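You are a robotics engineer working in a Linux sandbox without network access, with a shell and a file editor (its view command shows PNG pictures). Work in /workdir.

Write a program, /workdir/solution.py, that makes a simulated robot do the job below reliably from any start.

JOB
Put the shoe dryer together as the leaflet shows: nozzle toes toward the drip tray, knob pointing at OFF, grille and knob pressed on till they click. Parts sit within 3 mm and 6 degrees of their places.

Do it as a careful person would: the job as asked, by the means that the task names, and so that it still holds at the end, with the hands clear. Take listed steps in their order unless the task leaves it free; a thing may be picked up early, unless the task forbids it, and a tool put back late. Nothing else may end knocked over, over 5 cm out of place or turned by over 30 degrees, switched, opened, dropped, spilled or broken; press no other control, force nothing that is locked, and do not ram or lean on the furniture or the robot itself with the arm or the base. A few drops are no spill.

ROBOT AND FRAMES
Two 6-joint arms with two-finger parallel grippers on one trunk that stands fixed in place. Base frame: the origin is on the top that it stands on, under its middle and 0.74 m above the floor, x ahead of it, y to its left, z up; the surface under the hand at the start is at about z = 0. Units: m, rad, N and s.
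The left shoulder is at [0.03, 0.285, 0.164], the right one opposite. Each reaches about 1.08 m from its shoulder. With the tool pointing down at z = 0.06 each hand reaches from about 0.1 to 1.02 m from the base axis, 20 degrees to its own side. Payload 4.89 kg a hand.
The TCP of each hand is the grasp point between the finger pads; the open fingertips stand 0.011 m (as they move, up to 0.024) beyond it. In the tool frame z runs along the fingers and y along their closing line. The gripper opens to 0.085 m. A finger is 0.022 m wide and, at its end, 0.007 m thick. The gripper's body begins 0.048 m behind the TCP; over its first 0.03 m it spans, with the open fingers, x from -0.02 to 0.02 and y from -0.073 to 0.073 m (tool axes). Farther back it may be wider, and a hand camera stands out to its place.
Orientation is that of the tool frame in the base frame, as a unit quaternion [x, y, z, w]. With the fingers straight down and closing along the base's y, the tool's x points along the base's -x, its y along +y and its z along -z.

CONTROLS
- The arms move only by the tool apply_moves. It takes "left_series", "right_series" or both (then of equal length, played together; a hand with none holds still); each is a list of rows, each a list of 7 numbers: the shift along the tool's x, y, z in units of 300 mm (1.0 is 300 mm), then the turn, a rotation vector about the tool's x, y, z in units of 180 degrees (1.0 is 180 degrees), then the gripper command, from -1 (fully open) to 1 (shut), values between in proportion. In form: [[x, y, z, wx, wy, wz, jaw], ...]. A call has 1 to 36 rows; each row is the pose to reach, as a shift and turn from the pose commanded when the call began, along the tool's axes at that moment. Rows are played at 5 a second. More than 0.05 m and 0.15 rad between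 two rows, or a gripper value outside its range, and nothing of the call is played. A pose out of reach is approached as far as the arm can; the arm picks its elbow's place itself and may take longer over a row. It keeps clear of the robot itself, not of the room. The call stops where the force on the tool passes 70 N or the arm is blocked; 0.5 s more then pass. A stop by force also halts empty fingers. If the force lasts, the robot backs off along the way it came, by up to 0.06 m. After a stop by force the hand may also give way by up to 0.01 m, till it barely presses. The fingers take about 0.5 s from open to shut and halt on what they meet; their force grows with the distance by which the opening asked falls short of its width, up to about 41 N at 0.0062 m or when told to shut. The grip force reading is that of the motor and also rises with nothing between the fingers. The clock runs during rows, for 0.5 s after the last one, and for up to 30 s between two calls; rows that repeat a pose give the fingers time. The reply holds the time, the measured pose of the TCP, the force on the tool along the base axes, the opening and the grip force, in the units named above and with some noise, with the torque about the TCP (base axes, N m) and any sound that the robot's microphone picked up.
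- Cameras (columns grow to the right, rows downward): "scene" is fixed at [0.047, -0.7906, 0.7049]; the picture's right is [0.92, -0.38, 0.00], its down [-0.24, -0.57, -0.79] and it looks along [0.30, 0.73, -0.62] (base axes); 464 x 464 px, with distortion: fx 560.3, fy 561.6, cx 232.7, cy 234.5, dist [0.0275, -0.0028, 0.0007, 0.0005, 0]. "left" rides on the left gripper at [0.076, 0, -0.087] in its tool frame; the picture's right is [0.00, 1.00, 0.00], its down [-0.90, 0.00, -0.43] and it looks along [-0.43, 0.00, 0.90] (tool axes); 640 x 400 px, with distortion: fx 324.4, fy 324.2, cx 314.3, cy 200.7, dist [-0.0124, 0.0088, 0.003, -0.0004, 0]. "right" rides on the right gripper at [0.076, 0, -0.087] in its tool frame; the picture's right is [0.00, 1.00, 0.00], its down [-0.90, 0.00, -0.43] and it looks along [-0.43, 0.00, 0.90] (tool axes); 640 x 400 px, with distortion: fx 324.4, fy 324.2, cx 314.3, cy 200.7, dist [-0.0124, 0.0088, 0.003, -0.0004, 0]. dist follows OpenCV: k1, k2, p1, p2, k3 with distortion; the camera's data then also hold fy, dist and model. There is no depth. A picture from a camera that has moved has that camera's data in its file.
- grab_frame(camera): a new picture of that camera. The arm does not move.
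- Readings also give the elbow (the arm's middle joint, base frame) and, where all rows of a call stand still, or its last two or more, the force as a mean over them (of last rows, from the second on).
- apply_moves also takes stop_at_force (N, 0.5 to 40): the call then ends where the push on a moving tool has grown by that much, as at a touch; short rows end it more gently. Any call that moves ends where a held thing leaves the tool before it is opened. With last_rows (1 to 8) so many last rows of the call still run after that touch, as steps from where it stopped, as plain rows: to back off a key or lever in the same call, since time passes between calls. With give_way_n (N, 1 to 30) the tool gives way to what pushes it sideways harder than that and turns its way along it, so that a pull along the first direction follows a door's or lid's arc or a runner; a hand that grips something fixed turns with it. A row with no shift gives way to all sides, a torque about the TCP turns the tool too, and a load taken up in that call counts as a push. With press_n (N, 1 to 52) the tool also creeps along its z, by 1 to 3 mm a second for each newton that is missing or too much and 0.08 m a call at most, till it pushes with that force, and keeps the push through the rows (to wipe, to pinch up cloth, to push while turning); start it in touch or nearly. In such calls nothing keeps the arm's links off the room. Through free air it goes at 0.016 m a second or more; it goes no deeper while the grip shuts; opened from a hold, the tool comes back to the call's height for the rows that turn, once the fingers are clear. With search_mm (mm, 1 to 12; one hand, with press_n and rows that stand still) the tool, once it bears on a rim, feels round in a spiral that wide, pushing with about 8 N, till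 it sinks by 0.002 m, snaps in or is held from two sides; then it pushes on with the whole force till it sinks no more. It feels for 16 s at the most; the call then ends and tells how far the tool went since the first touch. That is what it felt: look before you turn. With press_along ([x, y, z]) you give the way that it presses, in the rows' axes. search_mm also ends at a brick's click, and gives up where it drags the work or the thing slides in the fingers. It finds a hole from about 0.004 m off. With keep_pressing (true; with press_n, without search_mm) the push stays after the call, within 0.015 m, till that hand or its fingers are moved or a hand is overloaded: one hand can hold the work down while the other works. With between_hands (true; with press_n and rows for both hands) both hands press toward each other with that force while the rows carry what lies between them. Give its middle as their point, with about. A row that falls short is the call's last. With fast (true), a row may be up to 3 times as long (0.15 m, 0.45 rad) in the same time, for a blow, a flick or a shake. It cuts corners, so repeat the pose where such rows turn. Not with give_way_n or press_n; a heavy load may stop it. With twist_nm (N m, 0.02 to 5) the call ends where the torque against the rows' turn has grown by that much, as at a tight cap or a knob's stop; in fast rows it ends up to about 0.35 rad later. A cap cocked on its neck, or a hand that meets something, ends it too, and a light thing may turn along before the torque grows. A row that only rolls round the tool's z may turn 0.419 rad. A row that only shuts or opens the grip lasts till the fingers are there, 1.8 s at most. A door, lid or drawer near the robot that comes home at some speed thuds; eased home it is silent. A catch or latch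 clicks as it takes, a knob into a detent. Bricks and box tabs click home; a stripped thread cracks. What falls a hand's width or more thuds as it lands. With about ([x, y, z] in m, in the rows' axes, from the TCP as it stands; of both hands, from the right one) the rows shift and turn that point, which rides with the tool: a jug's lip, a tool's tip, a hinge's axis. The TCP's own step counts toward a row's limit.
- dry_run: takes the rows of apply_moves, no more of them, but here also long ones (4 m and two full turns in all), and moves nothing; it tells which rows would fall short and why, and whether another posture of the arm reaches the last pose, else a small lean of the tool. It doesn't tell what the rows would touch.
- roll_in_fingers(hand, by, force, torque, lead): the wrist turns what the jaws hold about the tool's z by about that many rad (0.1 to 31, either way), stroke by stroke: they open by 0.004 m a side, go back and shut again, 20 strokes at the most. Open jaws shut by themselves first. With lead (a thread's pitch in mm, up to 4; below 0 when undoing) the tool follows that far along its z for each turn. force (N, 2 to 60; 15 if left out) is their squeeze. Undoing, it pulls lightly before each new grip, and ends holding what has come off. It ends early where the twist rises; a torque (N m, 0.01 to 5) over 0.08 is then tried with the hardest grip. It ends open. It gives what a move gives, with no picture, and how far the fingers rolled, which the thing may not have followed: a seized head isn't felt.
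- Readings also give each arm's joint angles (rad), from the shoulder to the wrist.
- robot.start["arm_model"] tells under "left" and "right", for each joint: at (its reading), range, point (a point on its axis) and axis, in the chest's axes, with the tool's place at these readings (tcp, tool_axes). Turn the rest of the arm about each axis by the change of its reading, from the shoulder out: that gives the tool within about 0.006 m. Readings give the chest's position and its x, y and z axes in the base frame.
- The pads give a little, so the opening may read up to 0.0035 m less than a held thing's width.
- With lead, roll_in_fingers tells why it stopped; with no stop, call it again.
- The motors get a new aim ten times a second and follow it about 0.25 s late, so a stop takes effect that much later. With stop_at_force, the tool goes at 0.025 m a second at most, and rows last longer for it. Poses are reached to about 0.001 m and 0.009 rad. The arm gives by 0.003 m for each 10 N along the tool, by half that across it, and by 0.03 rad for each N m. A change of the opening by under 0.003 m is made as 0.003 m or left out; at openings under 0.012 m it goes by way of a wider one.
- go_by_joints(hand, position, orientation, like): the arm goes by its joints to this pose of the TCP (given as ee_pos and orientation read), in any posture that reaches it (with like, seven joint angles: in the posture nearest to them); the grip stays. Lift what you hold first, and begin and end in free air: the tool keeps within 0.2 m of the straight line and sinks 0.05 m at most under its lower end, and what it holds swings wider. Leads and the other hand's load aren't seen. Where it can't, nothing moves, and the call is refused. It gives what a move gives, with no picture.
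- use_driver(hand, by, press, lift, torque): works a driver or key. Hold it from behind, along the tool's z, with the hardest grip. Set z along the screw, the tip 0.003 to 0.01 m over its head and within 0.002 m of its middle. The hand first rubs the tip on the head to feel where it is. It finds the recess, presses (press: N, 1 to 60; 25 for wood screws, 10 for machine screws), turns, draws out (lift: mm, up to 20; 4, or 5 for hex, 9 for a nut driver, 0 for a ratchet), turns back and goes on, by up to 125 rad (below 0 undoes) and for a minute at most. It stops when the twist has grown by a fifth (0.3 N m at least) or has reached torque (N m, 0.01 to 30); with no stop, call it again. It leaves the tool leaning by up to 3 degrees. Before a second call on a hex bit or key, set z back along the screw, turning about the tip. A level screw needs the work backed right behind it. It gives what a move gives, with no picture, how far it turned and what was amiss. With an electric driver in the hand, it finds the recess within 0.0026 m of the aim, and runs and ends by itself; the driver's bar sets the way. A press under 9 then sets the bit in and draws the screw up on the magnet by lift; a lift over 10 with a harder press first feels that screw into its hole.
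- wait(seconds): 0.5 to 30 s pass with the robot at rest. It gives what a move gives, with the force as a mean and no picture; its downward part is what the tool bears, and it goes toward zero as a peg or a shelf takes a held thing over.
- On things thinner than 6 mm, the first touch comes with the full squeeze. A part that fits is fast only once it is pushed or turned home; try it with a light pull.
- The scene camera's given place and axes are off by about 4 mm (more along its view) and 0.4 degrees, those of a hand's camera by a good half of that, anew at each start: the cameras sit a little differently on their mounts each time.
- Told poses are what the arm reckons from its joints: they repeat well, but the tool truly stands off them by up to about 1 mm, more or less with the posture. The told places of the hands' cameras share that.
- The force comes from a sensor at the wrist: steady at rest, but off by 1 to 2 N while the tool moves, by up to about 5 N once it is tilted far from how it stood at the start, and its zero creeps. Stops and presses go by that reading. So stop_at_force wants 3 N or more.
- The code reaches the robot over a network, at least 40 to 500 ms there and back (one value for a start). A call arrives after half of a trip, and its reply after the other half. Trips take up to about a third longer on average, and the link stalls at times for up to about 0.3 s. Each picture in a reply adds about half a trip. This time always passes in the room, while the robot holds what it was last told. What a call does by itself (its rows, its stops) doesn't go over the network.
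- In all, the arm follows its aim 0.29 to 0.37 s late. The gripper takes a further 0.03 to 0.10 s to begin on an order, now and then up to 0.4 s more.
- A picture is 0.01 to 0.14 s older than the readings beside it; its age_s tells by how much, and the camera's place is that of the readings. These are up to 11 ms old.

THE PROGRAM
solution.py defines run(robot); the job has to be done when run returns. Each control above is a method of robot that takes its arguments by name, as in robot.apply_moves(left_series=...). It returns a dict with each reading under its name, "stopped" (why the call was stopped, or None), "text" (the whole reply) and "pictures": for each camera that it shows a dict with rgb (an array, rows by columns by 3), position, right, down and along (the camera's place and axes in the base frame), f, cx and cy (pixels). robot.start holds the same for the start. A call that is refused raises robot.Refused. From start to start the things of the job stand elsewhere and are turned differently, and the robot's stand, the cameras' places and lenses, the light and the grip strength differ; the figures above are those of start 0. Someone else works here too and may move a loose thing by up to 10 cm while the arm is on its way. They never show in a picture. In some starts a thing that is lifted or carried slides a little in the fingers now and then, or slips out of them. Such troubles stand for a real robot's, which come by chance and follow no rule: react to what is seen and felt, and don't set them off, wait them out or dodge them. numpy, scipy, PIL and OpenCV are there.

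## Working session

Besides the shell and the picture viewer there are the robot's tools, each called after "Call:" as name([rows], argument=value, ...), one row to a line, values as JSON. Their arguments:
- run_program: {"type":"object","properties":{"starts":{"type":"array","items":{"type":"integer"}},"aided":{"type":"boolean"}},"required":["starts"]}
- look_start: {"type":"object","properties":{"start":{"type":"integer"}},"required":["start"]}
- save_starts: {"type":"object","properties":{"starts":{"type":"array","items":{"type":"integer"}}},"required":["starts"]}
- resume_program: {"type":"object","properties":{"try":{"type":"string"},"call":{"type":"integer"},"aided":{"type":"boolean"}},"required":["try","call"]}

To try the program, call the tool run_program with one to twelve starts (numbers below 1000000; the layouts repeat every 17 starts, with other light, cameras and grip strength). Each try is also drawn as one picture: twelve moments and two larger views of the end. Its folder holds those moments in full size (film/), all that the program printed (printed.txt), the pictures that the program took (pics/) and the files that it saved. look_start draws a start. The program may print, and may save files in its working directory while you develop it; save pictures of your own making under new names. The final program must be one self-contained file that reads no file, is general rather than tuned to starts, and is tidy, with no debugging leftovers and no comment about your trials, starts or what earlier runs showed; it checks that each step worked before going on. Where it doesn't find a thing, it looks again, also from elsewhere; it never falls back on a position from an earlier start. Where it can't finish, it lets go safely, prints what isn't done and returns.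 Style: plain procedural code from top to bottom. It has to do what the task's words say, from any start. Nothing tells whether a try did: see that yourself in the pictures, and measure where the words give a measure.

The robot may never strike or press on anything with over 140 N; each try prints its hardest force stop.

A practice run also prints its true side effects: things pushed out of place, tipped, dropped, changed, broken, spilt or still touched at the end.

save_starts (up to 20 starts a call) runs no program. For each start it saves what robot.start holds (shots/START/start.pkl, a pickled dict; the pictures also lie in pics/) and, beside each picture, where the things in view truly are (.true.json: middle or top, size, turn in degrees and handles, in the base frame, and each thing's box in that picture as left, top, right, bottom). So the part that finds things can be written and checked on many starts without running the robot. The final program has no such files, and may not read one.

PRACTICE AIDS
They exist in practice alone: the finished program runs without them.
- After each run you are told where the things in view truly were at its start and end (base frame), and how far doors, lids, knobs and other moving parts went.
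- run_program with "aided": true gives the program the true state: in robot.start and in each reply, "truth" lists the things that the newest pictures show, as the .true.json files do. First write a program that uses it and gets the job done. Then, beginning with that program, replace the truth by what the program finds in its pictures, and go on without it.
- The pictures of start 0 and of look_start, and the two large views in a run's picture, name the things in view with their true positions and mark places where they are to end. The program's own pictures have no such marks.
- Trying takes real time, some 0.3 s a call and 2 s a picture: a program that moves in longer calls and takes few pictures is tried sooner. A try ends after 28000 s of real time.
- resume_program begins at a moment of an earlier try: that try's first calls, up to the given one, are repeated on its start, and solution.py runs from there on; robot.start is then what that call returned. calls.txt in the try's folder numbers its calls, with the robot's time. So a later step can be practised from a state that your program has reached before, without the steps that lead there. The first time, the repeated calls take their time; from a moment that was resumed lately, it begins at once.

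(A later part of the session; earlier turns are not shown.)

```bash
cd /workdir; sed -n 326,343p dev/p1_arm.py; cat dev/p6_look.py; cat dev/x_dev.py; cat dev/ed.py dev/lg.sh dev/vlib.py
```

```text
def play(hand, poses, origin=None, **options):
    """Moves the tool through the poses, taken as steps from the origin (the measured pose if none is given)."""
    origin = tool_now(hand) if origin is None else origin
    for first in range(0, len(poses), 36):
        rows = rows_for(hand, poses[first:first + 36], origin)
        state["reading"] = state["robot"].apply_moves(**{hand + "_series": rows}, **options)
        if state["reading"]["stopped"]:
            break
        origin = poses[first + len(rows) - 1]
    return state["reading"]["stopped"]


def glide(hand, goal, step=0.035, **options):
    """Moves the tool straight to the goal; tells why it stopped short, if it did."""
    poses = list(tool_line(tool_now(hand), goal, step)[1:])
    return play(hand, poses + ([] if options else poses[-1:]), **options)



# ---------------------------------------------------------------- getting about

def route(hand, goal, other_arm):
    blocks, load = obstacles() + [CLUTTER], load_balls(hand)
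    return find_path(hand, model_joints(hand), goal, lambda joints: clearance(hand, joints, blocks, opening_now(hand), load, other_arm))


def park(hand):
    """Takes the arm to the first waiting posture that it can get to."""
    for joints, _ in parks_for(hand):
        path = route(hand, joints, whole_arm(OTHER[hand]))
        if path:
            follow(hand, path)
            state["parked"].add(hand)
            return


def can_sink(hand, down):
    """Asks the robot whether the tool can go straight down by so much; if not, that pose is left out from now on."""
    tool = tool_now(hand)
    rows = rows_for(hand, [shift(z=-depth) @ tool for depth in np.linspace(0, down, 9)], tool)
    if "fall short" in state["robot"].dry_run(**{hand + "_series": rows})["text"]:
        state["balks"][hand].append(shift(z=-down) @ tool)
        return False
    return True


def go(hand, tool, down=0.0, insist=True):
    """Brings the tool to a pose from which it can go straight down by so much; the other arm makes way.

    Tells whether there was a way. Unless it is to insist, it gives up where the other arm would have to dodge.
    """
    other, column = OTHER[hand], column_joints(hand, tool, np.linspace(0, -down, 4))[0]
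    load = load_balls(hand)
    if np.isnan(column).any() or clearance(hand, column[0], obstacles() + [CLUTTER], opening_now(hand), load)[0] < 0:
        return False
    if load is not None:
        load = np.array([np.c_[carry(pose, load[:, :3]), load[:, 3]] for pose in arm_shape(hand, column)[0]])
    for _ in range(2):
        choices = [(None, whole_arm(other))] * (other in state["parked"]) + parks_for(other)[:None if insist else 1]
        gaps = [min(arm_gap(hand, column, balls, load).min(), 0.02) for _, balls in choices]
        for k in np.argsort(-np.array(gaps), kind="stable")[:4]:
            joints, balls = choices[k]
            dodge = gaps[k] > 0.002 and (joints is None or route(other, joints, whole_arm(hand)))
            path = dodge and route(hand, column[0], balls)
            if path:
                if joints is not None:
                    follow(other, dodge)
                state["parked"] = {other}
                follow(hand, path)
                return not down or can_sink(hand, down)
        if not insist or max(gaps, default=0) <= 0.002:
            break
        park(hand)
    return False


def rise_clear(hand):
    """Lifts the hand straight up until it and its load are clear of the things below."""
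    tool, load = tool_now(hand), load_balls(hand)
    heights = np.arange(0, 0.2, 0.02)
    room = clearance(hand, column_joints(hand, tool, heights)[0], obstacles() + [CLUTTER], opening_now(hand), load)
    height = heights[np.argmax(np.minimum(room, 0.012))]
    if height:
        glide(hand, shift(z=height) @ tool, 0.01, stop_at_force=12)


# ---------------------------------------------------------------- looking

COUNTS = {"tray": 1, "nozzle": 2, "wheel": 1, "filter": 1, "grille": 1, "tube": 4, "knob": 1}

# Places of the left camera, where it looks and the hand's heading; the right camera takes their mirror images.
SURVEYS = [
    [((0.42, 0.3, 0.46), (0.42, 0.37), 0), ((0.45, 0.08, 0.46), (0.47, 0.05), 0), ((0.24, 0.04, 0.42), (0.16, 0.06), 0),
     ((0.26, 0.16, 0.4), (0.13, 0.26), -30), ((0.32, 0.27, 0.44), (0.25, 0.42), 0), ((0.32, 0.52, 0.44), (0.25, 0.5), 0)],
    [((0.5, 0.3, 0.42), (0.6, 0.38), 0), ((0.36, 0.2, 0.4), (0.42, 0.12), 40), ((0.3, -0.1, 0.4), (0.3, -0.2), 0),
     ((0.14, -0.14, 0.4), (0.03, -0.2), 20), ((0.3, -0.3, 0.4), (0.16, -0.45), 30), ((0.38, 0.35, 0.38), (0.36, 0.5), -20)]]


def look(hand, eye, target, yaw, insist=False):
    """A view from the eye toward the target, or None where the arm can't get there."""
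    along = unit(np.subtract(target, eye))
    for heading_now in np.radians(yaw + np.array([0, 25, -25])):
        camera = shift(*eye)
        right = unit(np.cross([np.cos(heading_now), np.sin(heading_now), 0], along))
        camera[:3, :3] = np.c_[right, np.cross(along, right), along]
        if go(hand, camera @ inverse(state["told mount"][hand]), insist=insist):
            return take_view(hand)
    return None


def survey(places):
    views = [look(hand, eye * MIRROR[hand], np.r_[target, 0] * MIRROR[hand], yaw * MIRROR[hand][1])
             for hand in HANDS for eye, target, yaw in places]
    return [view for view in views if view]


def look_around(hands, point, distance, ways, enough):
    """Views of a point from several of the ways (heading, slant), each by the first hand that gets there."""
    views = []
    for yaw, slant in ways:
        ahead = np.array([np.cos(np.radians(yaw)), np.sin(np.radians(yaw)), 0])
        eye = point + distance * (UP * np.cos(np.radians(slant)) - ahead * np.sin(np.radians(slant)))
        for hand in hands if len(views) < enough else ():
            view = look(hand, eye, point + 0.02 * ahead, yaw)
            if view:
                views.append(view)
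                break
    return views


def move_body(pose):
    """Takes note of the body's pose; the parts that sit in it go along."""
    for thing in state["things"]:
        if thing.get("seat") is not None:
            thing["pose"] = pose @ inverse(state["body"]["pose"]) @ thing["pose"]
    state["body"]["pose"] = pose


def recheck(views, *skipped):
    """Looks whether the things that the views show still stand where they did. Those that don't are lost."""
    for thing in things_but(*skipped):
        if thing.get("seat") is None:
            fit = fit_thing(views, thing["kind"], thing["pose"], things_but(thing), (7, 4, 3))
            if fit["seen"] > 0.6 and fit["worth"] < 0.4:
                lose(thing)
            elif fit["seen"] > 0.6 and fit["worth"] > 0.75 and thing is not state["body"]:
                thing["pose"] = fit["pose"]


def lose(thing):
    """Takes note that a thing is no longer where it was, and has to be looked for there."""
    state["lost"].append(middle(thing))
    if thing["pose"][2, 3] > 0.03 and np.linalg.norm(middle(thing)[:2] - state["body"]["pose"][:2, 3]) < 0.25:
        state["doubt"] = True
    if thing["kind"] in COUNTS:
        state["things"] = [other for other in state["things"] if other is not thing]
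    else:
        thing["lost"] = True


def missing():
    kinds = [thing["kind"] for thing in state["things"] if not thing.get("lost")]
    return [kind for kind, count in {"body": 1, "leaflet": 1, **COUNTS}.items() for _ in range(count - kinds.count(kind))]


def find_large(views, least):
    """Looks in the views for the body and the leaflet, if they are missing."""
    for kind in ("body", "leaflet"):
        if kind in missing() and (kind == "body" or "body" not in missing()):
            if kind == "body":
                found = detect(views, colour_votes(views, []), "body", 1, [], least)
            else:
                found = detect_leaflet(views, state["body"], least)
            if found and kind not in state:
                state[kind] = found[0]
                state["things"].append(found[0])
            elif found:
                if kind == "body":
                    move_body(found[0]["pose"])
                state[kind].update(pose=found[0]["pose"], lost=False)


def find_parts(views, least):
    """Looks in the views for the parts that are missing."""
    kinds = [kind for kind in COUNTS if kind in missing()]
    votes = colour_votes(views, things_but()) if kinds else None
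    for kind in kinds:
        bar = least + 0.08 * (KINDS[kind][0] == "dark") - 0.05 * (kind == "filter")
        state["things"] += detect(views, votes, kind, missing().count(kind), things_but(), bar)


def explore():
    """Finds the table's edges and all things on it, and calibrates both hand cameras on the way."""
    for hand in HANDS:
        make_view(hand, state["reading"]["pictures"][hand])
    reach = np.max([(balls[:, :2] + balls[:, 3:]).max(0) for balls in map(whole_arm, HANDS)], 0)
    state.update({"far wall": max(0.69, reach[0] + 0.012), "left wall": max(0.54, reach[1] + 0.012), "right edge": 0.66})
    for hand in HANDS:
        tool = tool_now(hand)
        glide(hand, shift(z=max(0.34 - tool[2, 3], 0)) @ tool)
    views = []
    for places in SURVEYS:
        if "leaflet" not in state:
            views += survey(places)
            measure_table(views, [])
            find_large(views, 0.4)
    if "body" not in state:
        raise Trouble("the dryer body was not found")
    if "leaflet" in state:
        state["unknown"] = []
    body = state["body"]
    for hand in HANDS:
        views += look_around([hand], body["pose"][:3, 3] + 0.06 * UP, 0.26, ((0, 0), (90, 15), (180, 25), (-90, 15)), 4)
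        pose, agreement = calibrate(hand, [view for view in views if view["hand"] == hand], body["pose"], things_but(body))
        if agreement < 0.8:
            print(f"the {hand} camera's views of the body agree poorly")
        body["pose"] = pose
        state["calibrated"].add(hand)
    recheck(views)
    measure_table(views, things_but())
    find_parts(views, 0.6)
    recheck(views)
    if missing():
        views += survey(SURVEYS[1])
        find_parts(views, 0.52)


# ================================================================ dev wrapper
import pickle, time, traceback, sys, copy, builtins
_LOG = open("log.txt", "w")
_REC = []
_KIND = {'dryer body': 'body', 'fan wheel': 'wheel', 'charcoal filter': 'filter', 'drip tray': 'tray', 'air tube': 'tube',
         'shoe nozzle': 'nozzle', 'fan grille': 'grille', 'timer knob': 'knob', 'dryer leaflet': 'leaflet'}
_N = [0]
def _log(*a):
    _LOG.write(f"[{_N[0]:3d} {state['reading'].get('time_s', 0):6.1f}] " + " ".join(map(str, a)) + "\n"); _LOG.flush()
def print(*a):
    _log("PRINT", *a); builtins.print(f"[{state['reading'].get('time_s', 0):.0f}]", *a)
def _p(P):
    return f"{np.round(P[:3, 3] * 1000, 1).tolist()} yaw {heading(P):.1f} tilt {np.degrees(np.arccos(np.clip(abs(P[2, 2]), 0, 1))):.1f}"
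def _d(A, B):
    d = difference(A, B); return f"{np.round(d[:3] * 1000, 2).tolist()} {np.round(np.degrees(d[3:]), 2).tolist()}"
class _Robot:
    def __init__(s, r): s.r = r; s.start = r.start; s.Refused = r.Refused
    def apply_moves(s, **k):
        _N[0] += 1
        h = 'left' if 'left_series' in k else 'right'
        try: o = s.r.apply_moves(**k)
        except Exception as e: _log('   REFUSED', e, k); raise
        who = [f.name for f in traceback.extract_stack()[-7:-1] if f.name not in ('play', 'w', 'run', '<module>', 'assemble')]
        state['reading'] = o
        _log('    ', h[0], '/'.join(who[-3:]), len(k[h + '_series']), {a: b for a, b in k.items() if 'series' not in a and a != 'press_along'} or '',
             np.round(np.array(o[h + '_ee_pos']) * 1000, 1).tolist(), 'F', o.get(h + '_mean force', o[h + '_ft_force']), 'T', o[h + '_ft_torque'], 'w', o[h + '_grip_width'],
             ('STOP ' + o['stopped'][:90]) if o['stopped'] else '', ('HEARD ' + str(o['heard'])) if o.get('heard') else '')
        if 'search_mm' in k: _log('      ', o['text'][:600].replace('\n', ' '))
        return o
    def grab_frame(s, camera):
        _N[0] += 1
        o = s.r.grab_frame(camera=camera)
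        who = [f.name for f in traceback.extract_stack()[-7:-1] if f.name not in ('take_view', 'w', 'run', '<module>', 'assemble')]
        c = dict(o['pictures'][camera]); rgb = c.pop('rgb')
        c.update(png=cv2.imencode('.png', np.asarray(rgb)[..., ::-1])[1].tobytes(), hand=camera, tag='/'.join(who[-3:]), call=_N[0], truth=o.get('truth'),
                 reading={k: v for k, v in state['reading'].items() if k not in ('pictures', 'truth', 'arm_model')},
                 state=copy.deepcopy({k: v for k, v in state.items() if k not in ('robot', 'reading')},
                                     {id(t['as gripped'][1]): None for t in state['things'] + list(state['held'].values()) if 'as gripped' in t}))
        _REC.append(c); _log('     view', len(_REC) - 1, camera, c['tag'], 'age', c.get('age_s'))
        _TRUTH[:] = o.get('truth') or []
        return o
    def dry_run(s, **k):
        _N[0] += 1
        o = s.r.dry_run(**k)
        if 'short' in o['text']: _log('     DRY', o['text'][:300])
        return o
    def __getattr__(s, n): return getattr(s.r, n)
_TRUTH = []
def _truth(kind, P):
    c = carry(P, MODELS[kind]['middle'])
    ts = [t for t in _TRUTH if _KIND.get(t['name']) == kind]
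    if not ts: return ''
    t = min(ts, key=lambda t: np.linalg.norm(t['centre'] - c))
    Q = shift(*t['centre'][:2], t['foot_top_z'][0]) @ turn('z', t['yaw']) @ shift(y={'body': .03, 'nozzle': .014}.get(kind, 0))
    return f"TRUE {np.round(Q[:3, 3] * 1000, 0).tolist()} yaw {t['yaw']} tilt {t['tilt']}"
def _wrap(name, before=None, after=None):
    f = globals()[name]
    def w(*a, **k):
        t0 = time.process_time(); b = before(*a, **k) if before else None
        try: o = f(*a, **k)
        except Trouble as e:
            _log(' !', name, e); raise
        if after: after(o, b, time.process_time() - t0, *a, **k)
        return o
    globals()[name] = w
def _things(*a, **k):
    for t in state['things']: _log('   thing', t['kind'], _p(t['pose']), 'worth %.2f' % t['worth'], 'seat', t.get('seat'))
    _log('   walls', state['far wall'], state['left wall'], state['right edge'])
_LASTFIT = [None]
_wrap('fit_model', after=lambda o, *a, **k: _LASTFIT.__setitem__(0, o))
_wrap('explore', after=_things); _wrap('find_lost', after=_things)
_wrap('calibrate', after=lambda o, b, t, h, *a: _log('  calibrate', h, _d(state['mount'][h], state['told mount'][h]), 'body', _p(o[0]), 'agree %.2f' % o[1], 'cpu %.1f' % t))
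_wrap('fill_seat', before=lambda n: _log('SEAT', n, SEATS[n][0]))
_wrap('take', before=lambda p, pl: _log(' take', p['kind'], _p(p['pose']), pl['hand'], 'tilt', pl['tilt'], 'width', pl['width'], 'open %.3f' % pl['opening'], 'score %.4f' % pl['score'], 'goal', _p(pl['goal'])))
_wrap('note_grip', before=lambda h: state['held'][h]['in hand'], after=lambda o, b, t, h: _log('  grip', _d(state['held'][h]['in hand'], b), 'sup %.2f seen %.2f' % (_LASTFIT[0]['support'], _LASTFIT[0]['seen']), _p(held_pose(h)), _truth(state['held'][h]['kind'], held_pose(h))))
_wrap('measure_held', before=lambda h, v: state['held'][h]['in hand'], after=lambda o, b, t, h, v: _log('  held', _d(state['held'][h]['in hand'], b) if (state['held'][h]['in hand'] != b).any() else 'same', _p(held_pose(h)), _truth(state['held'][h]['kind'], held_pose(h))))
_wrap('measure_body', before=lambda v: state['body']['pose'], after=lambda o, b, t, v: _log('  body', _d(state['body']['pose'], b), 'sup %.2f seen %.2f' % (_LASTFIT[0]['support'], _LASTFIT[0]['seen']), _p(state['body']['pose']), _truth('body', state['body']['pose'])))
_wrap('fit_seated', after=lambda o, b, t, v, p: _log('  seated', p['kind'], _p(inverse(state['body']['pose']) @ o['pose']), 'sup %.2f seen %.2f' % (o['support'], o['seen']), _p(o['pose']), _truth(p['kind'], p['pose'])))
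_wrap('fit_at_seat', after=lambda o, b, t, v, k, n, p: _log('  at seat', k, n, o['home'], 'sup %.2f seen %.2f worth %.2f' % (o['support'], o['seen'], o['worth']), _p(inverse(state['body']['pose']) @ o['pose']), _truth(k, o['pose'])))
_wrap('lose', before=lambda t: _log('  LOSE', t['kind'], _p(t['pose']), 'sup %.2f seen %.2f' % (_LASTFIT[0]['support'], _LASTFIT[0]['seen']), _LASTFIT[0].get('worth')))
_wrap('go', after=lambda o, b, t, h, T, *a, **k: None if o and t < 3 else _log('  go', h, o, _p(T), 'cpu %.1f' % t))
_wrap('plan_help', after=lambda o, b, t, *a: _log('  plan_help', bool(o), 'cpu %.1f' % t))
_wrap('recover', before=lambda: _log('RECOVER')); _wrap('inspect', before=lambda: _log('INSPECT')); _wrap('leave', before=lambda: _log('LEAVE'))
_PECKS = {}
_wrap('press', before=lambda h, f, r, *a, **k: _PECKS.__setitem__(state['held'][h]['kind'], _PECKS.get(state['held'][h]['kind'], 0) + (f == 6) + 100 * (f == 10)))
_run = run
def run(robot):
    t0 = time.time()
    try: _run(_Robot(robot))
    except BaseException:
        print(traceback.format_exc()[-1500:])
    finally:
        pickle.dump(_REC, open('rec.pkl', 'wb'))
        if 'body' in state: _things()
        builtins.print('pecks', _PECKS, 'views', len(_REC), 'calls', _N[0], 'real %.0f cpu %.0f' % (time.time() - t0, time.process_time()))
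def sub(f,a,b,n=1):
    f='/workdir/dev/'+f; s=open(f).read(); assert s.count(a)>=1,(f,a); open(f,'w').write(s.replace(a,b) if n==0 else s.replace(a,b,n))
def cut(f,a,b,new):
    f='/workdir/dev/'+f; s=open(f).read(); i=s.index(a); j=s.index(b,i) if b else len(s); open(f,'w').write(s[:i]+new+s[j:])
P1,P2,P3,P4,P5,P6,P7,XD='p1_arm.py','p2_fit.py','p3_things.py','p4_find.py','p5_plan.py','p6_look.py','p7_job.py','x_dev.py'
#!/bin/bash
# lg.sh RUN FROM TO [exclude-regex]
awk -v a=$2 -v b=$3 '{n=substr($0,2,4); gsub(/[^0-9 ]/,"",n); split(n,p," "); if (p[1]+0>=a && p[1]+0<=b) print}' /workdir/runs/$1/log.txt | grep -v "${4:-hold_at\|view }" | sed 's/fill_seat\///; s/stopped in row//; s/the force on the tool changed by as.*//; s/(\(left\|right\) hand)://; s/stop_at_force/saf/; s/  */ /g; s/, /,/g' | cut -c1-${W:-170}
import pickle,glob,time,sys
for f in [f[:-3].split('/')[-1] for f in sorted(glob.glob('/workdir/dev/p[0-9]_*.py'))]: exec(open(f'/workdir/dev/{f}.py').read())
def reset(): state.update({'mount':{},'told mount':{},'calibrated':set(),'held':{},'balks':{'left':[],'right':[]},'table tint':{},'views':[],'right edge':.66,'far wall':.69,'left wall':.54})
def load(path):
    d=pickle.load(open(path,'rb')); reset(); V=[]
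    for c in d['pics']:
        state['reading']=c['reading']; v=make_view(c['hand'],c); v.update(tag=c['tag'],rgb=c['rgb'],truth=c['truth'],reading=c['reading']); V.append(v)
    return V,d['truth']
def loadpk(path):
    c=pickle.load(open(path,'rb')); h=c['hand']; r=dict(pickle.load(open('/workdir/shots/0/start.pkl','rb')))
    for k in('ee_pos','orientation','grip_width','joint angles'): r[h+'_'+k]=c[k]
    r[OTHER[h]+'_joint angles']=[-2.5,-.5,0,1,1,1.5,0]
    state['reading']=r; v=make_view(h,c); v['rgb']=c['rgb']; v['tag']=path.split('/')[-1]; return v
KIND={'dryer body':'body','fan wheel':'wheel','charcoal filter':'filter','drip tray':'tray','air tube':'tube','shoe nozzle':'nozzle','fan grille':'grille','timer knob':'knob','dryer leaflet':'leaflet'}
def true_pose(t):
    k=KIND[t['name']]; P=shift(*t['centre'][:2])@turn('z',t['yaw'])
    if k=='body': P=P@shift(y=.03)
    if k=='nozzle': P=P@shift(y=.014)
    if k=='filter' and t['tilt']: P=P@shift(z=.007)@turn('y',90)@shift(z=-.027)
    return P
def draw(view,found,scale=3,size=None,gam=.7):
    px=found['pixels']; lo=np.maximum(px.min(0)-12,0).astype(int); hi=np.minimum(px.max(0)+12,[639,399]).astype(int)
    if size: scale=size/max(hi-lo)
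    im=(255*(view['rgb'][lo[1]:hi[1],lo[0]:hi[0],::-1]/255.)**gam).astype('u1'); im=cv2.resize(im,None,fx=scale,fy=scale,interpolation=cv2.INTER_CUBIC)
    for p,g in zip(px,found['good']):
        cv2.circle(im,tuple(map(int,np.round(((p-lo+.5)*scale-.5)*16))),14,(0,255,0) if g else (0,0,255),-1,cv2.LINE_AA,4)
    if size: o=np.zeros((size,size,3),'u1'); o[:im.shape[0],:im.shape[1]]=im[:size,:size]; im=o
    return im
def sheet(ims,cols,name='a'):
    H=max(i.shape[0] for i in ims);W=max(i.shape[1] for i in ims)
    o=np.zeros((H*((len(ims)+cols-1)//cols),W*cols,3),np.uint8)
    for k,i in enumerate(ims): o[k//cols*H:k//cols*H+i.shape[0],k%cols*W:k%cols*W+i.shape[1]]=i
    cv2.imwrite('/workdir/pics/'+name+'.png',o)
def measure(make,par,obs,spread,sig=None,rounds=3,spans=(7,4,3),fixed=()):
    """obs: list of [views,pose]; fits dims in par (dict, mm)"""
    keys=[k for k in par if k not in fixed]; p0=dict(par); anchors=[o[1] for o in obs]
    for it in range(rounds):
        m=make({k:v/1000 for k,v in par.items()}); dm=[make({j:(v+(.05 if j==k else 0))/1000 for j,v in par.items()}) for k in keys]
        A=np.diag([1/(sig or 3)**2]*len(keys)); b=A@np.array([p0[k]-par[k] for k in keys]); res=[]
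        for o,an in zip(obs,anchors):
            r=fit_model(o[0],m,o[1],spread,spans=spans,anchor=an); r=fit_model(o[0],m,r['pose'],spread,spans=(3,),anchor=an); o[1]=r['pose']; res.append(r)
            Js,Jp,w,y=[],[],[],[]
            for f in r['each']:
                if not f: continue
                e=f['edge']; t=(np.linalg.norm(f['local']-m['from'][e],axis=1)/np.linalg.norm(m['to'][e]-m['from'][e],axis=1))[:,None]
                Js.append(np.stack([(((d['from'][e]*(1-t)+d['to'][e]*t-f['local'])@o[1][:3,:3].T)*f['slope'][:,:3]).sum(1)/.05 for d in dm],1)); Jp.append(f['slope']); w.append(f['weight']); y.append(f['place'])
            if not Js: continue
            Js,Jp,w,y=map(np.concatenate,(Js,Jp,w,y)); Pr=np.diag(1/np.square(spread)); Hp=np.linalg.inv(Jp.T@(Jp*w[:,None])+Pr); C=Js.T@(Jp*w[:,None])
            A+=Js.T@(Js*w[:,None])-C@Hp@C.T; b+=Js.T@(w*y)-C@Hp@(Jp.T@(w*y)-Pr@difference(o[1],an))
        d=np.linalg.solve(A,b)
        for k,x in zip(keys,d): par[k]+=x
    sd=np.sqrt(np.diag(np.linalg.inv(A)))
    print(' '.join(f'{k}={par[k]:.2f}({s:.2f})' for k,s in zip(keys,sd)),'support',np.mean([r['support'] for r in res]).round(2))
    return res
_cp=camera_pose
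def camera_pose(view): return view['camera'] if 'camera' in view else _cp(view)
RUNS=['007_start0','007_start9','007_start13']+[f'008_start{k}' for k in(1,2,3,4,5,6,7,8,10,11,12,16)]
def cached():
    C=pickle.load(open('/workdir/dev/cache.pkl','rb'))
    for V,T in C.values():
        for v in V: v['image']=cv2.GaussianBlur(np.asarray(v['rgb'],np.float32),(0,0),.6); v['load']=[]
    return C
import copy
def recs(run): return pickle.load(open(f'/workdir/runs/{run}/rec.pkl','rb'))
def rview(c):
    """restores state and gives the view of a record"""
    state.clear(); state.update(copy.deepcopy(c['state'])); state['reading']=c['reading']
    rgb=cv2.imdecode(np.frombuffer(c['png'],'u1'),1)[...,::-1]; v=make_view(c['hand'],dict(c,rgb=rgb)); v.update(rgb=rgb,tag=c['tag'],truth=c['truth'])
    held=state['held'].get(c['hand'])
    if held: v['load']=[{'kind':held['kind'],'pose':v['tool']@held['in hand']}]
    return v
def overlay(view,kind,pose,size=400,others=()):
    f=edge_profiles(view,MODELS[kind],pose,others,3)
    if f is None: return np.zeros((size,size,3),'u1')
    f['good']=((np.abs(f['offsets'])<1.3)&(f['merit']>.25)).any(1); return draw(view,f,size=size)
def full(v,items,k=1.3):
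    """items: (kind,pose,others)"""
    im=(255*(v['rgb'][...,::-1]/255.)**.75).astype('u1').copy(); im=cv2.resize(im,None,fx=k,fy=k,interpolation=cv2.INTER_CUBIC)
    for kind,pose,others in items:
        f=edge_profiles(v,MODELS[kind],pose,others,3)
        if f:
            good=((np.abs(f['offsets'])<1.3)&(f['merit']>.25)).any(1)
            for p,g in zip(f['pixels'],good): cv2.circle(im,tuple(map(int,np.round(((p+.5)*k-.5)*16))),14,(0,255,0) if g else (0,0,255),-1,cv2.LINE_AA,4)
    return im
```

```bash
cd /workdir; ls runs | tail -15; grep -n "SEAT\|PRINT" runs/018_start36/log.txt | head -40; grep -n "SEAT" runs/018_start43/log.txt | head -8
```

```text
015_start11
016_start11
017_start11
018_start34
018_start35
018_start36
018_start37
018_start38
018_start41
018_start43
018_start44
018_start45
018_start46
018_start47
018_start48
64:[ 44  104.5] SEAT 0 filter
95:[ 68  161.6] SEAT 1 wheel
125:[ 92  211.8] SEAT 2 knob
147:[112  265.1] SEAT 2 knob
179:[137  322.9] SEAT 3 grille
199:[155  365.1] SEAT 3 grille
230:[179  411.6] SEAT 4 tray
262:[203  456.4] SEAT 5 tube
293:[227  508.0] SEAT 6 tube
323:[250  554.1] SEAT 7 tube
356:[274  608.6] SEAT 8 tube
377:[293  660.8] SEAT 8 tube
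409:[316  703.4] SEAT 9 nozzle
442:[340  758.8] SEAT 10 nozzle
504:[377  845.8] PRINT The shoe dryer is put together.
65:[ 46  100.1] SEAT 0 filter
86:[ 65  158.7] SEAT 0 filter
116:[ 88  202.8] SEAT 1 wheel
161:[107  247.2] SEAT 1 wheel
190:[130  291.0] SEAT 2 knob
222:[155  340.9] SEAT 3 grille
254:[180  386.6] SEAT 4 tray
291:[207  440.1] SEAT 5 tube
```

```bash
cd /workdir; sed -n 1,262p dev/p2_fit.py
```

```text
# ---------------------------------------------------------------- shape models

TONES = {"dark": (-0.33, -0.33, -0.33), "light": (0.33, 0.33, 0.33), "pale": (-0.6, 0.0, 1.0),
         "slate": (-1.4, 0.0, 0.9), "blue": (-0.7, 0.0, 0.7), "red": (0.7, -0.7, 0.0), "green": (-1.1, 0.8, -0.05), "any": (0.0, 0.0, 0.0)}


def ring(half_x, half_y, z, rounding=0.0, x=0.0, y=0.0, facets=4):
    """A rounded rectangle, counterclockwise seen from above."""
    points = []
    for corner, (sx, sy) in enumerate(((1, 1), (-1, 1), (-1, -1), (1, -1))):
        for angle in np.linspace(0, np.pi / 2, facets + 1 if rounding else 1) + corner * np.pi / 2:
            points.append((x + sx * (half_x - rounding) + rounding * np.cos(angle),
                           y + sy * (half_y - rounding) + rounding * np.sin(angle), z))
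    return np.array(points)


def circle(radius, z, x=0.0, y=0.0, facets=36):
    angles = np.arange(facets) * 2 * np.pi / facets
    return np.c_[x + radius * np.cos(angles), y + radius * np.sin(angles), np.full(facets, z)]


def prism(lower, top, tone, creases=False):
    return lower, np.c_[lower[:, :2], np.full(len(lower), top)], tone, creases


def build_model(solids, marks=()):
    """Solids are convex (lower ring, upper ring, tone, whether the upper rim shows as a crease).

    Marks are (ring, tone) on upward faces. The model lists their edges, each with the normals
    of the two faces that meet in it, and the planes that bound each solid.
    """
    edges, hulls = [], []
    for index, (lower, upper, tone, creases) in enumerate(solids):
        lower_next, upper_next = np.roll(lower, -1, 0), np.roll(upper, -1, 0)
        sides = unit(np.cross(upper_next - lower, upper - lower_next))
        caps = unit(np.array([-np.cross(lower, lower_next).sum(0), np.cross(upper, upper_next).sum(0)]))
        normals = np.r_[sides, caps]
        hulls.append(np.c_[normals, (np.r_[lower, upper] @ normals.T).max(0)])
        for k in range(len(lower)):
            edges += [(lower[k], lower_next[k], sides[k], caps[0], TONES[tone], (index, 0, 0)),
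                      (upper[k], upper_next[k], sides[k], caps[1], TONES[tone], (index, creases, 0)),
                      (lower[k], upper[k], sides[k], sides[k - 1], TONES[tone], (index, 0, 0))]
    for points, tone in marks:
        for a, b in zip(points, np.roll(points, -1, 0)):
            edges.append((a, b, unit(np.cross(b - a, UP)), UP, TONES[tone], (-1, 0, 1)))
    model = dict(zip(("from", "to", "side", "cap", "tone", "role"), np.array(edges, float).transpose(1, 0, 2)))
    width = max(len(hull) for hull in hulls)
    model["hulls"] = np.array([np.r_[hull, np.repeat(hull[:1], width - len(hull), 0)] for hull in hulls])
    model["solid tones"] = np.array([TONES[solid[2]] for solid in solids])
    model["rings"] = [np.r_[solid[0], solid[1]] for solid in solids]
    model["corners"] = np.concatenate(model["rings"])
    model["middle"] = (model["corners"].min(0) + model["corners"].max(0)) / 2
    model["half"] = np.ptp(model["corners"], axis=0) / 2
    return model


def pierce(model, eye, points):
    """Where the rays from the eye (at 0) to the points (at 1) enter each solid; inf where they miss it."""
    hulls = model["hulls"]
    slope = np.tensordot(points - eye, hulls[..., :3], (1, 2))
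    slope[np.abs(slope) < 1e-12] = 1e-12
    reach = (hulls[..., 3] - hulls[..., :3] @ eye) / slope
    enter = np.where(slope < 0, reach, 0).max(-1)
    return np.where(enter < np.where(slope > 0, reach, np.inf).min(-1), enter, np.inf)


def outline(model, eye, spacing):
    """Points on the model's edges that show from the eye: place, direction, outward way, tone and edge number."""
    ray = eye - (model["from"] + model["to"]) / 2
    side, cap = (model["side"] * ray).sum(1) > 0, (model["cap"] * ray).sum(1) > 0
    owner, crease, mark = model["role"].T
    chosen = np.flatnonzero(np.where(mark > 0, cap, (side != cap) | (side & cap & (crease > 0))))
    ends = np.cumsum(np.linalg.norm(model["to"][chosen] - model["from"][chosen], axis=1))
    stations = np.arange(spacing / 2, ends[-1], spacing)
    slot = np.searchsorted(ends, stations)
    edge = chosen[slot]
    direction = unit(model["to"][edge] - model["from"][edge])
    points = model["to"][edge] - direction * (ends[slot] - stations)[:, None]
    across = unit(np.cross(direction, points - eye))
    outward = model["side"][edge] + model["cap"][edge] * (side != cap)[edge, None] * (mark[edge, None] == 0)
    outward = across * np.sign((across * outward).sum(1))[:, None]
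    enter = pierce(model, eye, points + 0.0005 * outward)
    rim = ((side != cap) & (mark == 0))[edge]
    alike = (model["tone"][edge, None] == model["solid tones"]).all(-1) & rim[:, None]
    foreign = owner[edge, None] != np.arange(len(model["hulls"]))
    keep = ~(foreign & ((enter < 0.99) | (alike & np.isfinite(enter)))).any(1)
    tones = model["tone"][edge] * (rim | (mark[edge] > 0))[:, None]
    return points[keep], direction[keep], outward[keep], tones[keep], edge[keep]


# ---------------------------------------------------------------- pictures

def camera_pose(view):
    return view["tool"] @ state["mount"][view["hand"]]


def project(view, points, camera=None):
    """Pixels and depths of points."""
    camera = camera_pose(view) if camera is None else camera
    local = (points - camera[:3, 3]) @ camera[:3, :3]
    depth = local[..., 2]
    x, y = np.moveaxis(np.clip(local[..., :2] / np.maximum(depth, 1e-3)[..., None], -3, 3), -1, 0)
    k1, k2, p1, p2, k3 = view["dist"]
    r2 = np.minimum(x * x + y * y, 2.0)
    gain = 1 + r2 * (k1 + r2 * (k2 + r2 * k3))
    u = x * gain + 2 * p1 * x * y + p2 * (r2 + 2 * x * x)
    v = y * gain + p1 * (r2 + 2 * y * y) + 2 * p2 * x * y
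    return np.stack([u * view["f"] + view["cx"], v * view["fy"] + view["cy"]], -1), depth


def sample(image, pixels):
    """The image's values at a two-dimensional array of pixel places."""
    return cv2.remap(image, pixels.astype(np.float32), None, cv2.INTER_LINEAR, borderMode=cv2.BORDER_REPLICATE)


def in_sight(view, points, others=()):
    """Which points lie in the picture with neither the robot nor one of the other things in front of them."""
    pixels, depth = project(view, points)
    rows, columns = view["cover"].shape
    u, v = np.moveaxis(np.round(pixels).astype(int), -1, 0)
    clear = (u > 3) & (v > 3) & (u < columns - 4) & (v < rows - 4) & (depth > 0.02)
    clear &= depth < view["cover"][np.clip(v, 0, rows - 1), np.clip(u, 0, columns - 1)]
    clear[clear] = ~hidden(camera_pose(view)[:3, 3], points[clear], [*others, *view["load"]])
    return clear


def hidden(eye, points, others):
    """Which points have one of the things between them and the eye."""
    covered = np.zeros(len(points), bool)
    rays = unit(points - eye)
    for thing in others:
        model, back = MODELS[thing["kind"]], inverse(thing["pose"])
        towards = carry(thing["pose"], model["middle"]) - eye
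        near = np.flatnonzero(towards @ towards - (rays @ towards) ** 2 < model["half"] @ model["half"])
        if len(near):
            covered[near] |= (pierce(model, carry(back, eye), carry(back, points[near])) < 0.99).any(1)
    return covered


def finger_shapes(opening):
    """Corner points of convex pieces that cover the fingers, in the tool frame."""
    half, tip = opening / 2, tip_reach(opening)
    pieces = []
    for side in (1, -1):
        for wide, inner, outer, back, front in ((0.0115, 0.0, 0.008, 0.04, 0.0), (0.01, 0.006, 0.016, 0.05, 0.006),
                                                (0.015, 0.004, 0.036, 0.06, 0.036), (0.021, -0.004, 0.045, 0.075, 0.043)):
            pieces.append(np.array([(x, side * (half + y), tip - z)
                                    for x in (-wide, wide) for y in (inner, outer) for z in (back, front)]))
    return pieces


def make_view(hand, picture):
    """A picture with its camera's data, the tool's pose and the depth at which the robot covers each pixel."""
    told = shift(*picture["position"])
    told[:3, :3] = Rotation.from_matrix(np.array([picture[k] for k in ("right", "down", "along")]).T).as_matrix()
    if hand not in state["told mount"]:
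        state["told mount"][hand] = state["mount"][hand] = inverse(tool_now(hand)) @ told
    view = {key: picture[key] for key in ("f", "fy", "cx", "cy", "dist")}
    view.update(hand=hand, tool=tool_now(hand), opening=opening_now(hand), load=[])
    view["tool"][:3, :3] = told[:3, :3] @ state["told mount"][hand][:3, :3].T
    view["image"] = cv2.GaussianBlur(np.asarray(picture["rgb"], np.float32), (0, 0), 0.6)
    cover = np.full(view["image"].shape[:2], np.inf, np.float32)
    mast = [(-0.27 * z, 0, 0.1 + z, 0.026) for z in np.arange(0, 0.8, 0.025)]
    mast += [(x, 0, 0.103, 0.03) for x in np.arange(-0.1, 0.07, 0.02)] + [(0, 0, z, 0.053) for z in (0.015, 0.06)]
    feet = [(0.06, y, z, 0.066 if z else 0.076) for y in (0.42, -0.42) for z in np.arange(7) * 0.03]
    balls = np.r_[mast, feet, whole_arm(hand)[:WRIST_BALLS.start], whole_arm(OTHER[hand])]
    shell = unit(np.array([(x, y, z) for x in (-1, 0, 1) for y in (-1, 0, 1) for z in (-1, 0, 1) if x or y or z]))
    pixels, depths = project(view, balls[:, None, :3] + 1.05 * balls[:, 3:, None] * shell)
    for k in np.argsort(-depths.mean(1)):
        if depths[k].min() > 0.02:
            cv2.fillConvexPoly(cover, cv2.convexHull(pixels[k].astype(np.int32)), float(depths[k].min()))
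    for piece in finger_shapes(view["opening"]):
        pixels, depths = project(view, carry(view["tool"], piece))
        shape = cv2.fillConvexPoly(np.zeros(cover.shape, np.uint8), cv2.convexHull(np.round(pixels).astype(np.int32)), 1)
        shape = cv2.dilate(shape, np.ones((7, 7) if hand in state["calibrated"] else (25, 25), np.uint8)) > 0
        cover[shape] = np.minimum(cover[shape], depths.min())
    view["cover"] = cover
    return view


def take_view(hand):
    view = make_view(hand, state["robot"].grab_frame(camera=hand)["pictures"][hand])
    held = state["held"].get(hand)
    if held:
        view["load"] = [{"kind": held["kind"], "pose": view["tool"] @ held["in hand"]}]
    return view


# ---------------------------------------------------------------- fitting models to edges

def edge_profiles(view, model, pose, others, span):
    """For each visible edge point, how well an edge of the right tone shows at each offset across it."""
    camera = camera_pose(view)
    eye = carry(inverse(pose), camera[:3, 3])
    distance = np.linalg.norm(eye - model["middle"])
    spacing = max(2.5 * distance / view["f"], np.linalg.norm(model["half"]) / 45)
    local, direction, outward, tones, edge = outline(model, eye, spacing)
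    points = carry(pose, local)
    keep = np.ones(len(points), bool) if others is None else in_sight(view, points, others)
    found = {"all": len(points), "points": points[keep], "local": local[keep], "edge": edge[keep]}
    if keep.sum() < 6:
        return None
    points, tones = points[keep], tones[keep]
    pixels, depth = project(view, points)
    tangent = unit(project(view, points + 1e-4 * direction[keep] @ pose[:3, :3].T)[0] - pixels)
    normal = tangent[:, ::-1] * [1, -1]
    away = project(view, points + 1e-4 * outward[keep] @ pose[:3, :3].T)[0] - pixels
    normal *= np.where((normal * away).sum(1) < 0, -1, 1)[:, None]
    offsets = np.arange(-span - 2, span + 2.1, 0.5)
    line = pixels[:, None] + offsets[:, None] * normal[:, None]
    colours = sum(sample(view["image"], line + k * tangent[:, None]) for k in (-1.2, 0, 1.2)) / 3
    steep = np.linalg.norm(colours[:, 5:-3] - colours[:, 3:-5], axis=-1)
    logs = np.log(colours + 8)
    tone = np.einsum("nsc,nc->ns", logs[:, :-8] - logs[:, 8:], tones)
    tone = np.where(tones.any(1)[:, None], tone, 0.5 * np.linalg.norm(logs[:, :-8] - logs[:, 8:], axis=-1))
    before, here, after = steep[:, :-2], steep[:, 1:-1], steep[:, 2:]
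    peak = (here > before) & (here >= after)
    found["offsets"] = offsets[5:-5] + 0.25 * (before - after) / np.minimum(before - 2 * here + after, -1e-6) * peak
    found["sharp"] = peak * np.clip(here / 4 - 0.4, 0, 1)
    toned = np.clip(tone[:, 1:-1] / 0.12 - 0.25, 0, 1)
    found["merit"] = found["sharp"] * toned * np.sqrt(here / (here.max(1, keepdims=True) + 1e-6))
    scaled = (pixels - [view["cx"], view["cy"]]) / view["f"]
    pull = np.c_[normal, -(normal * scaled).sum(1)] @ camera[:3, :3].T * (view["f"] / depth)[:, None]
    found.update(pixels=pixels, normal=normal, slope=np.c_[pull, np.cross(points - pose[:3, 3], pull)])
    return found


def fit_model(views, model, pose, spread, others=(), spans=(7, 4, 3), anchor=None):
    """Moves the model onto the edges in the views.

    spread is how far (shifts and turns, base axes) the pose may be from the anchor, by default the
    given pose. The result has the pose, the share of the visible edge points that lie on an edge
    (support), the share of the points that are visible (seen), and the pose's information matrix.
    """
    anchor = pose if anchor is None else anchor
    prior = np.diag(1 / np.square(spread)) if np.ndim(spread) == 1 else np.linalg.inv(spread)
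    result = {"pose": pose, "support": 0.0, "seen": 0.0, "information": np.zeros((6, 6)), "each": [None] * len(views)}
    for span in spans:
        profiles = [edge_profiles(view, model, pose, others, span) for view in views]
        used = [found for found in profiles if found]
        if not used:
            return result
        offsets, merit, slope = (np.concatenate([found[key] for found in used]) for key in ("offsets", "merit", "slope"))
        rows, step, lag = np.arange(len(slope)), np.zeros(6), difference(pose, anchor)
        for width in np.geomspace(0.6 * span, max(0.6, 0.15 * span), 7):
            miss = offsets - (slope @ step)[:, None]
            best = np.argmax(merit / (1 + (miss / width) ** 2), 1)
            miss = miss[rows, best]
            weight = merit[rows, best] / (1 + (miss / width) ** 2) ** 2
            information = slope.T @ (slope * weight[:, None]) / max(width, 0.8) ** 2
            pull = slope.T @ (weight * miss) / max(width, 0.8) ** 2
            step += np.linalg.solve(information + prior, pull - prior @ (lag + step))
        pose = nudged(pose, step)
    good = (np.abs(miss) < 1.3) & (merit[rows, best] > 0.25)
    cuts = np.cumsum([len(found["slope"]) for found in used])[:-1]
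    for found, hits, place, share in zip(used, *(np.split(x, cuts) for x in (good, offsets[rows, best], weight))):
        found.update(good=hits, place=place, weight=share)
    result.update(pose=pose, support=good.mean(), information=information, each=profiles,
                  seen=max(len(found["slope"]) / found["all"] for found in used))
    return result
```

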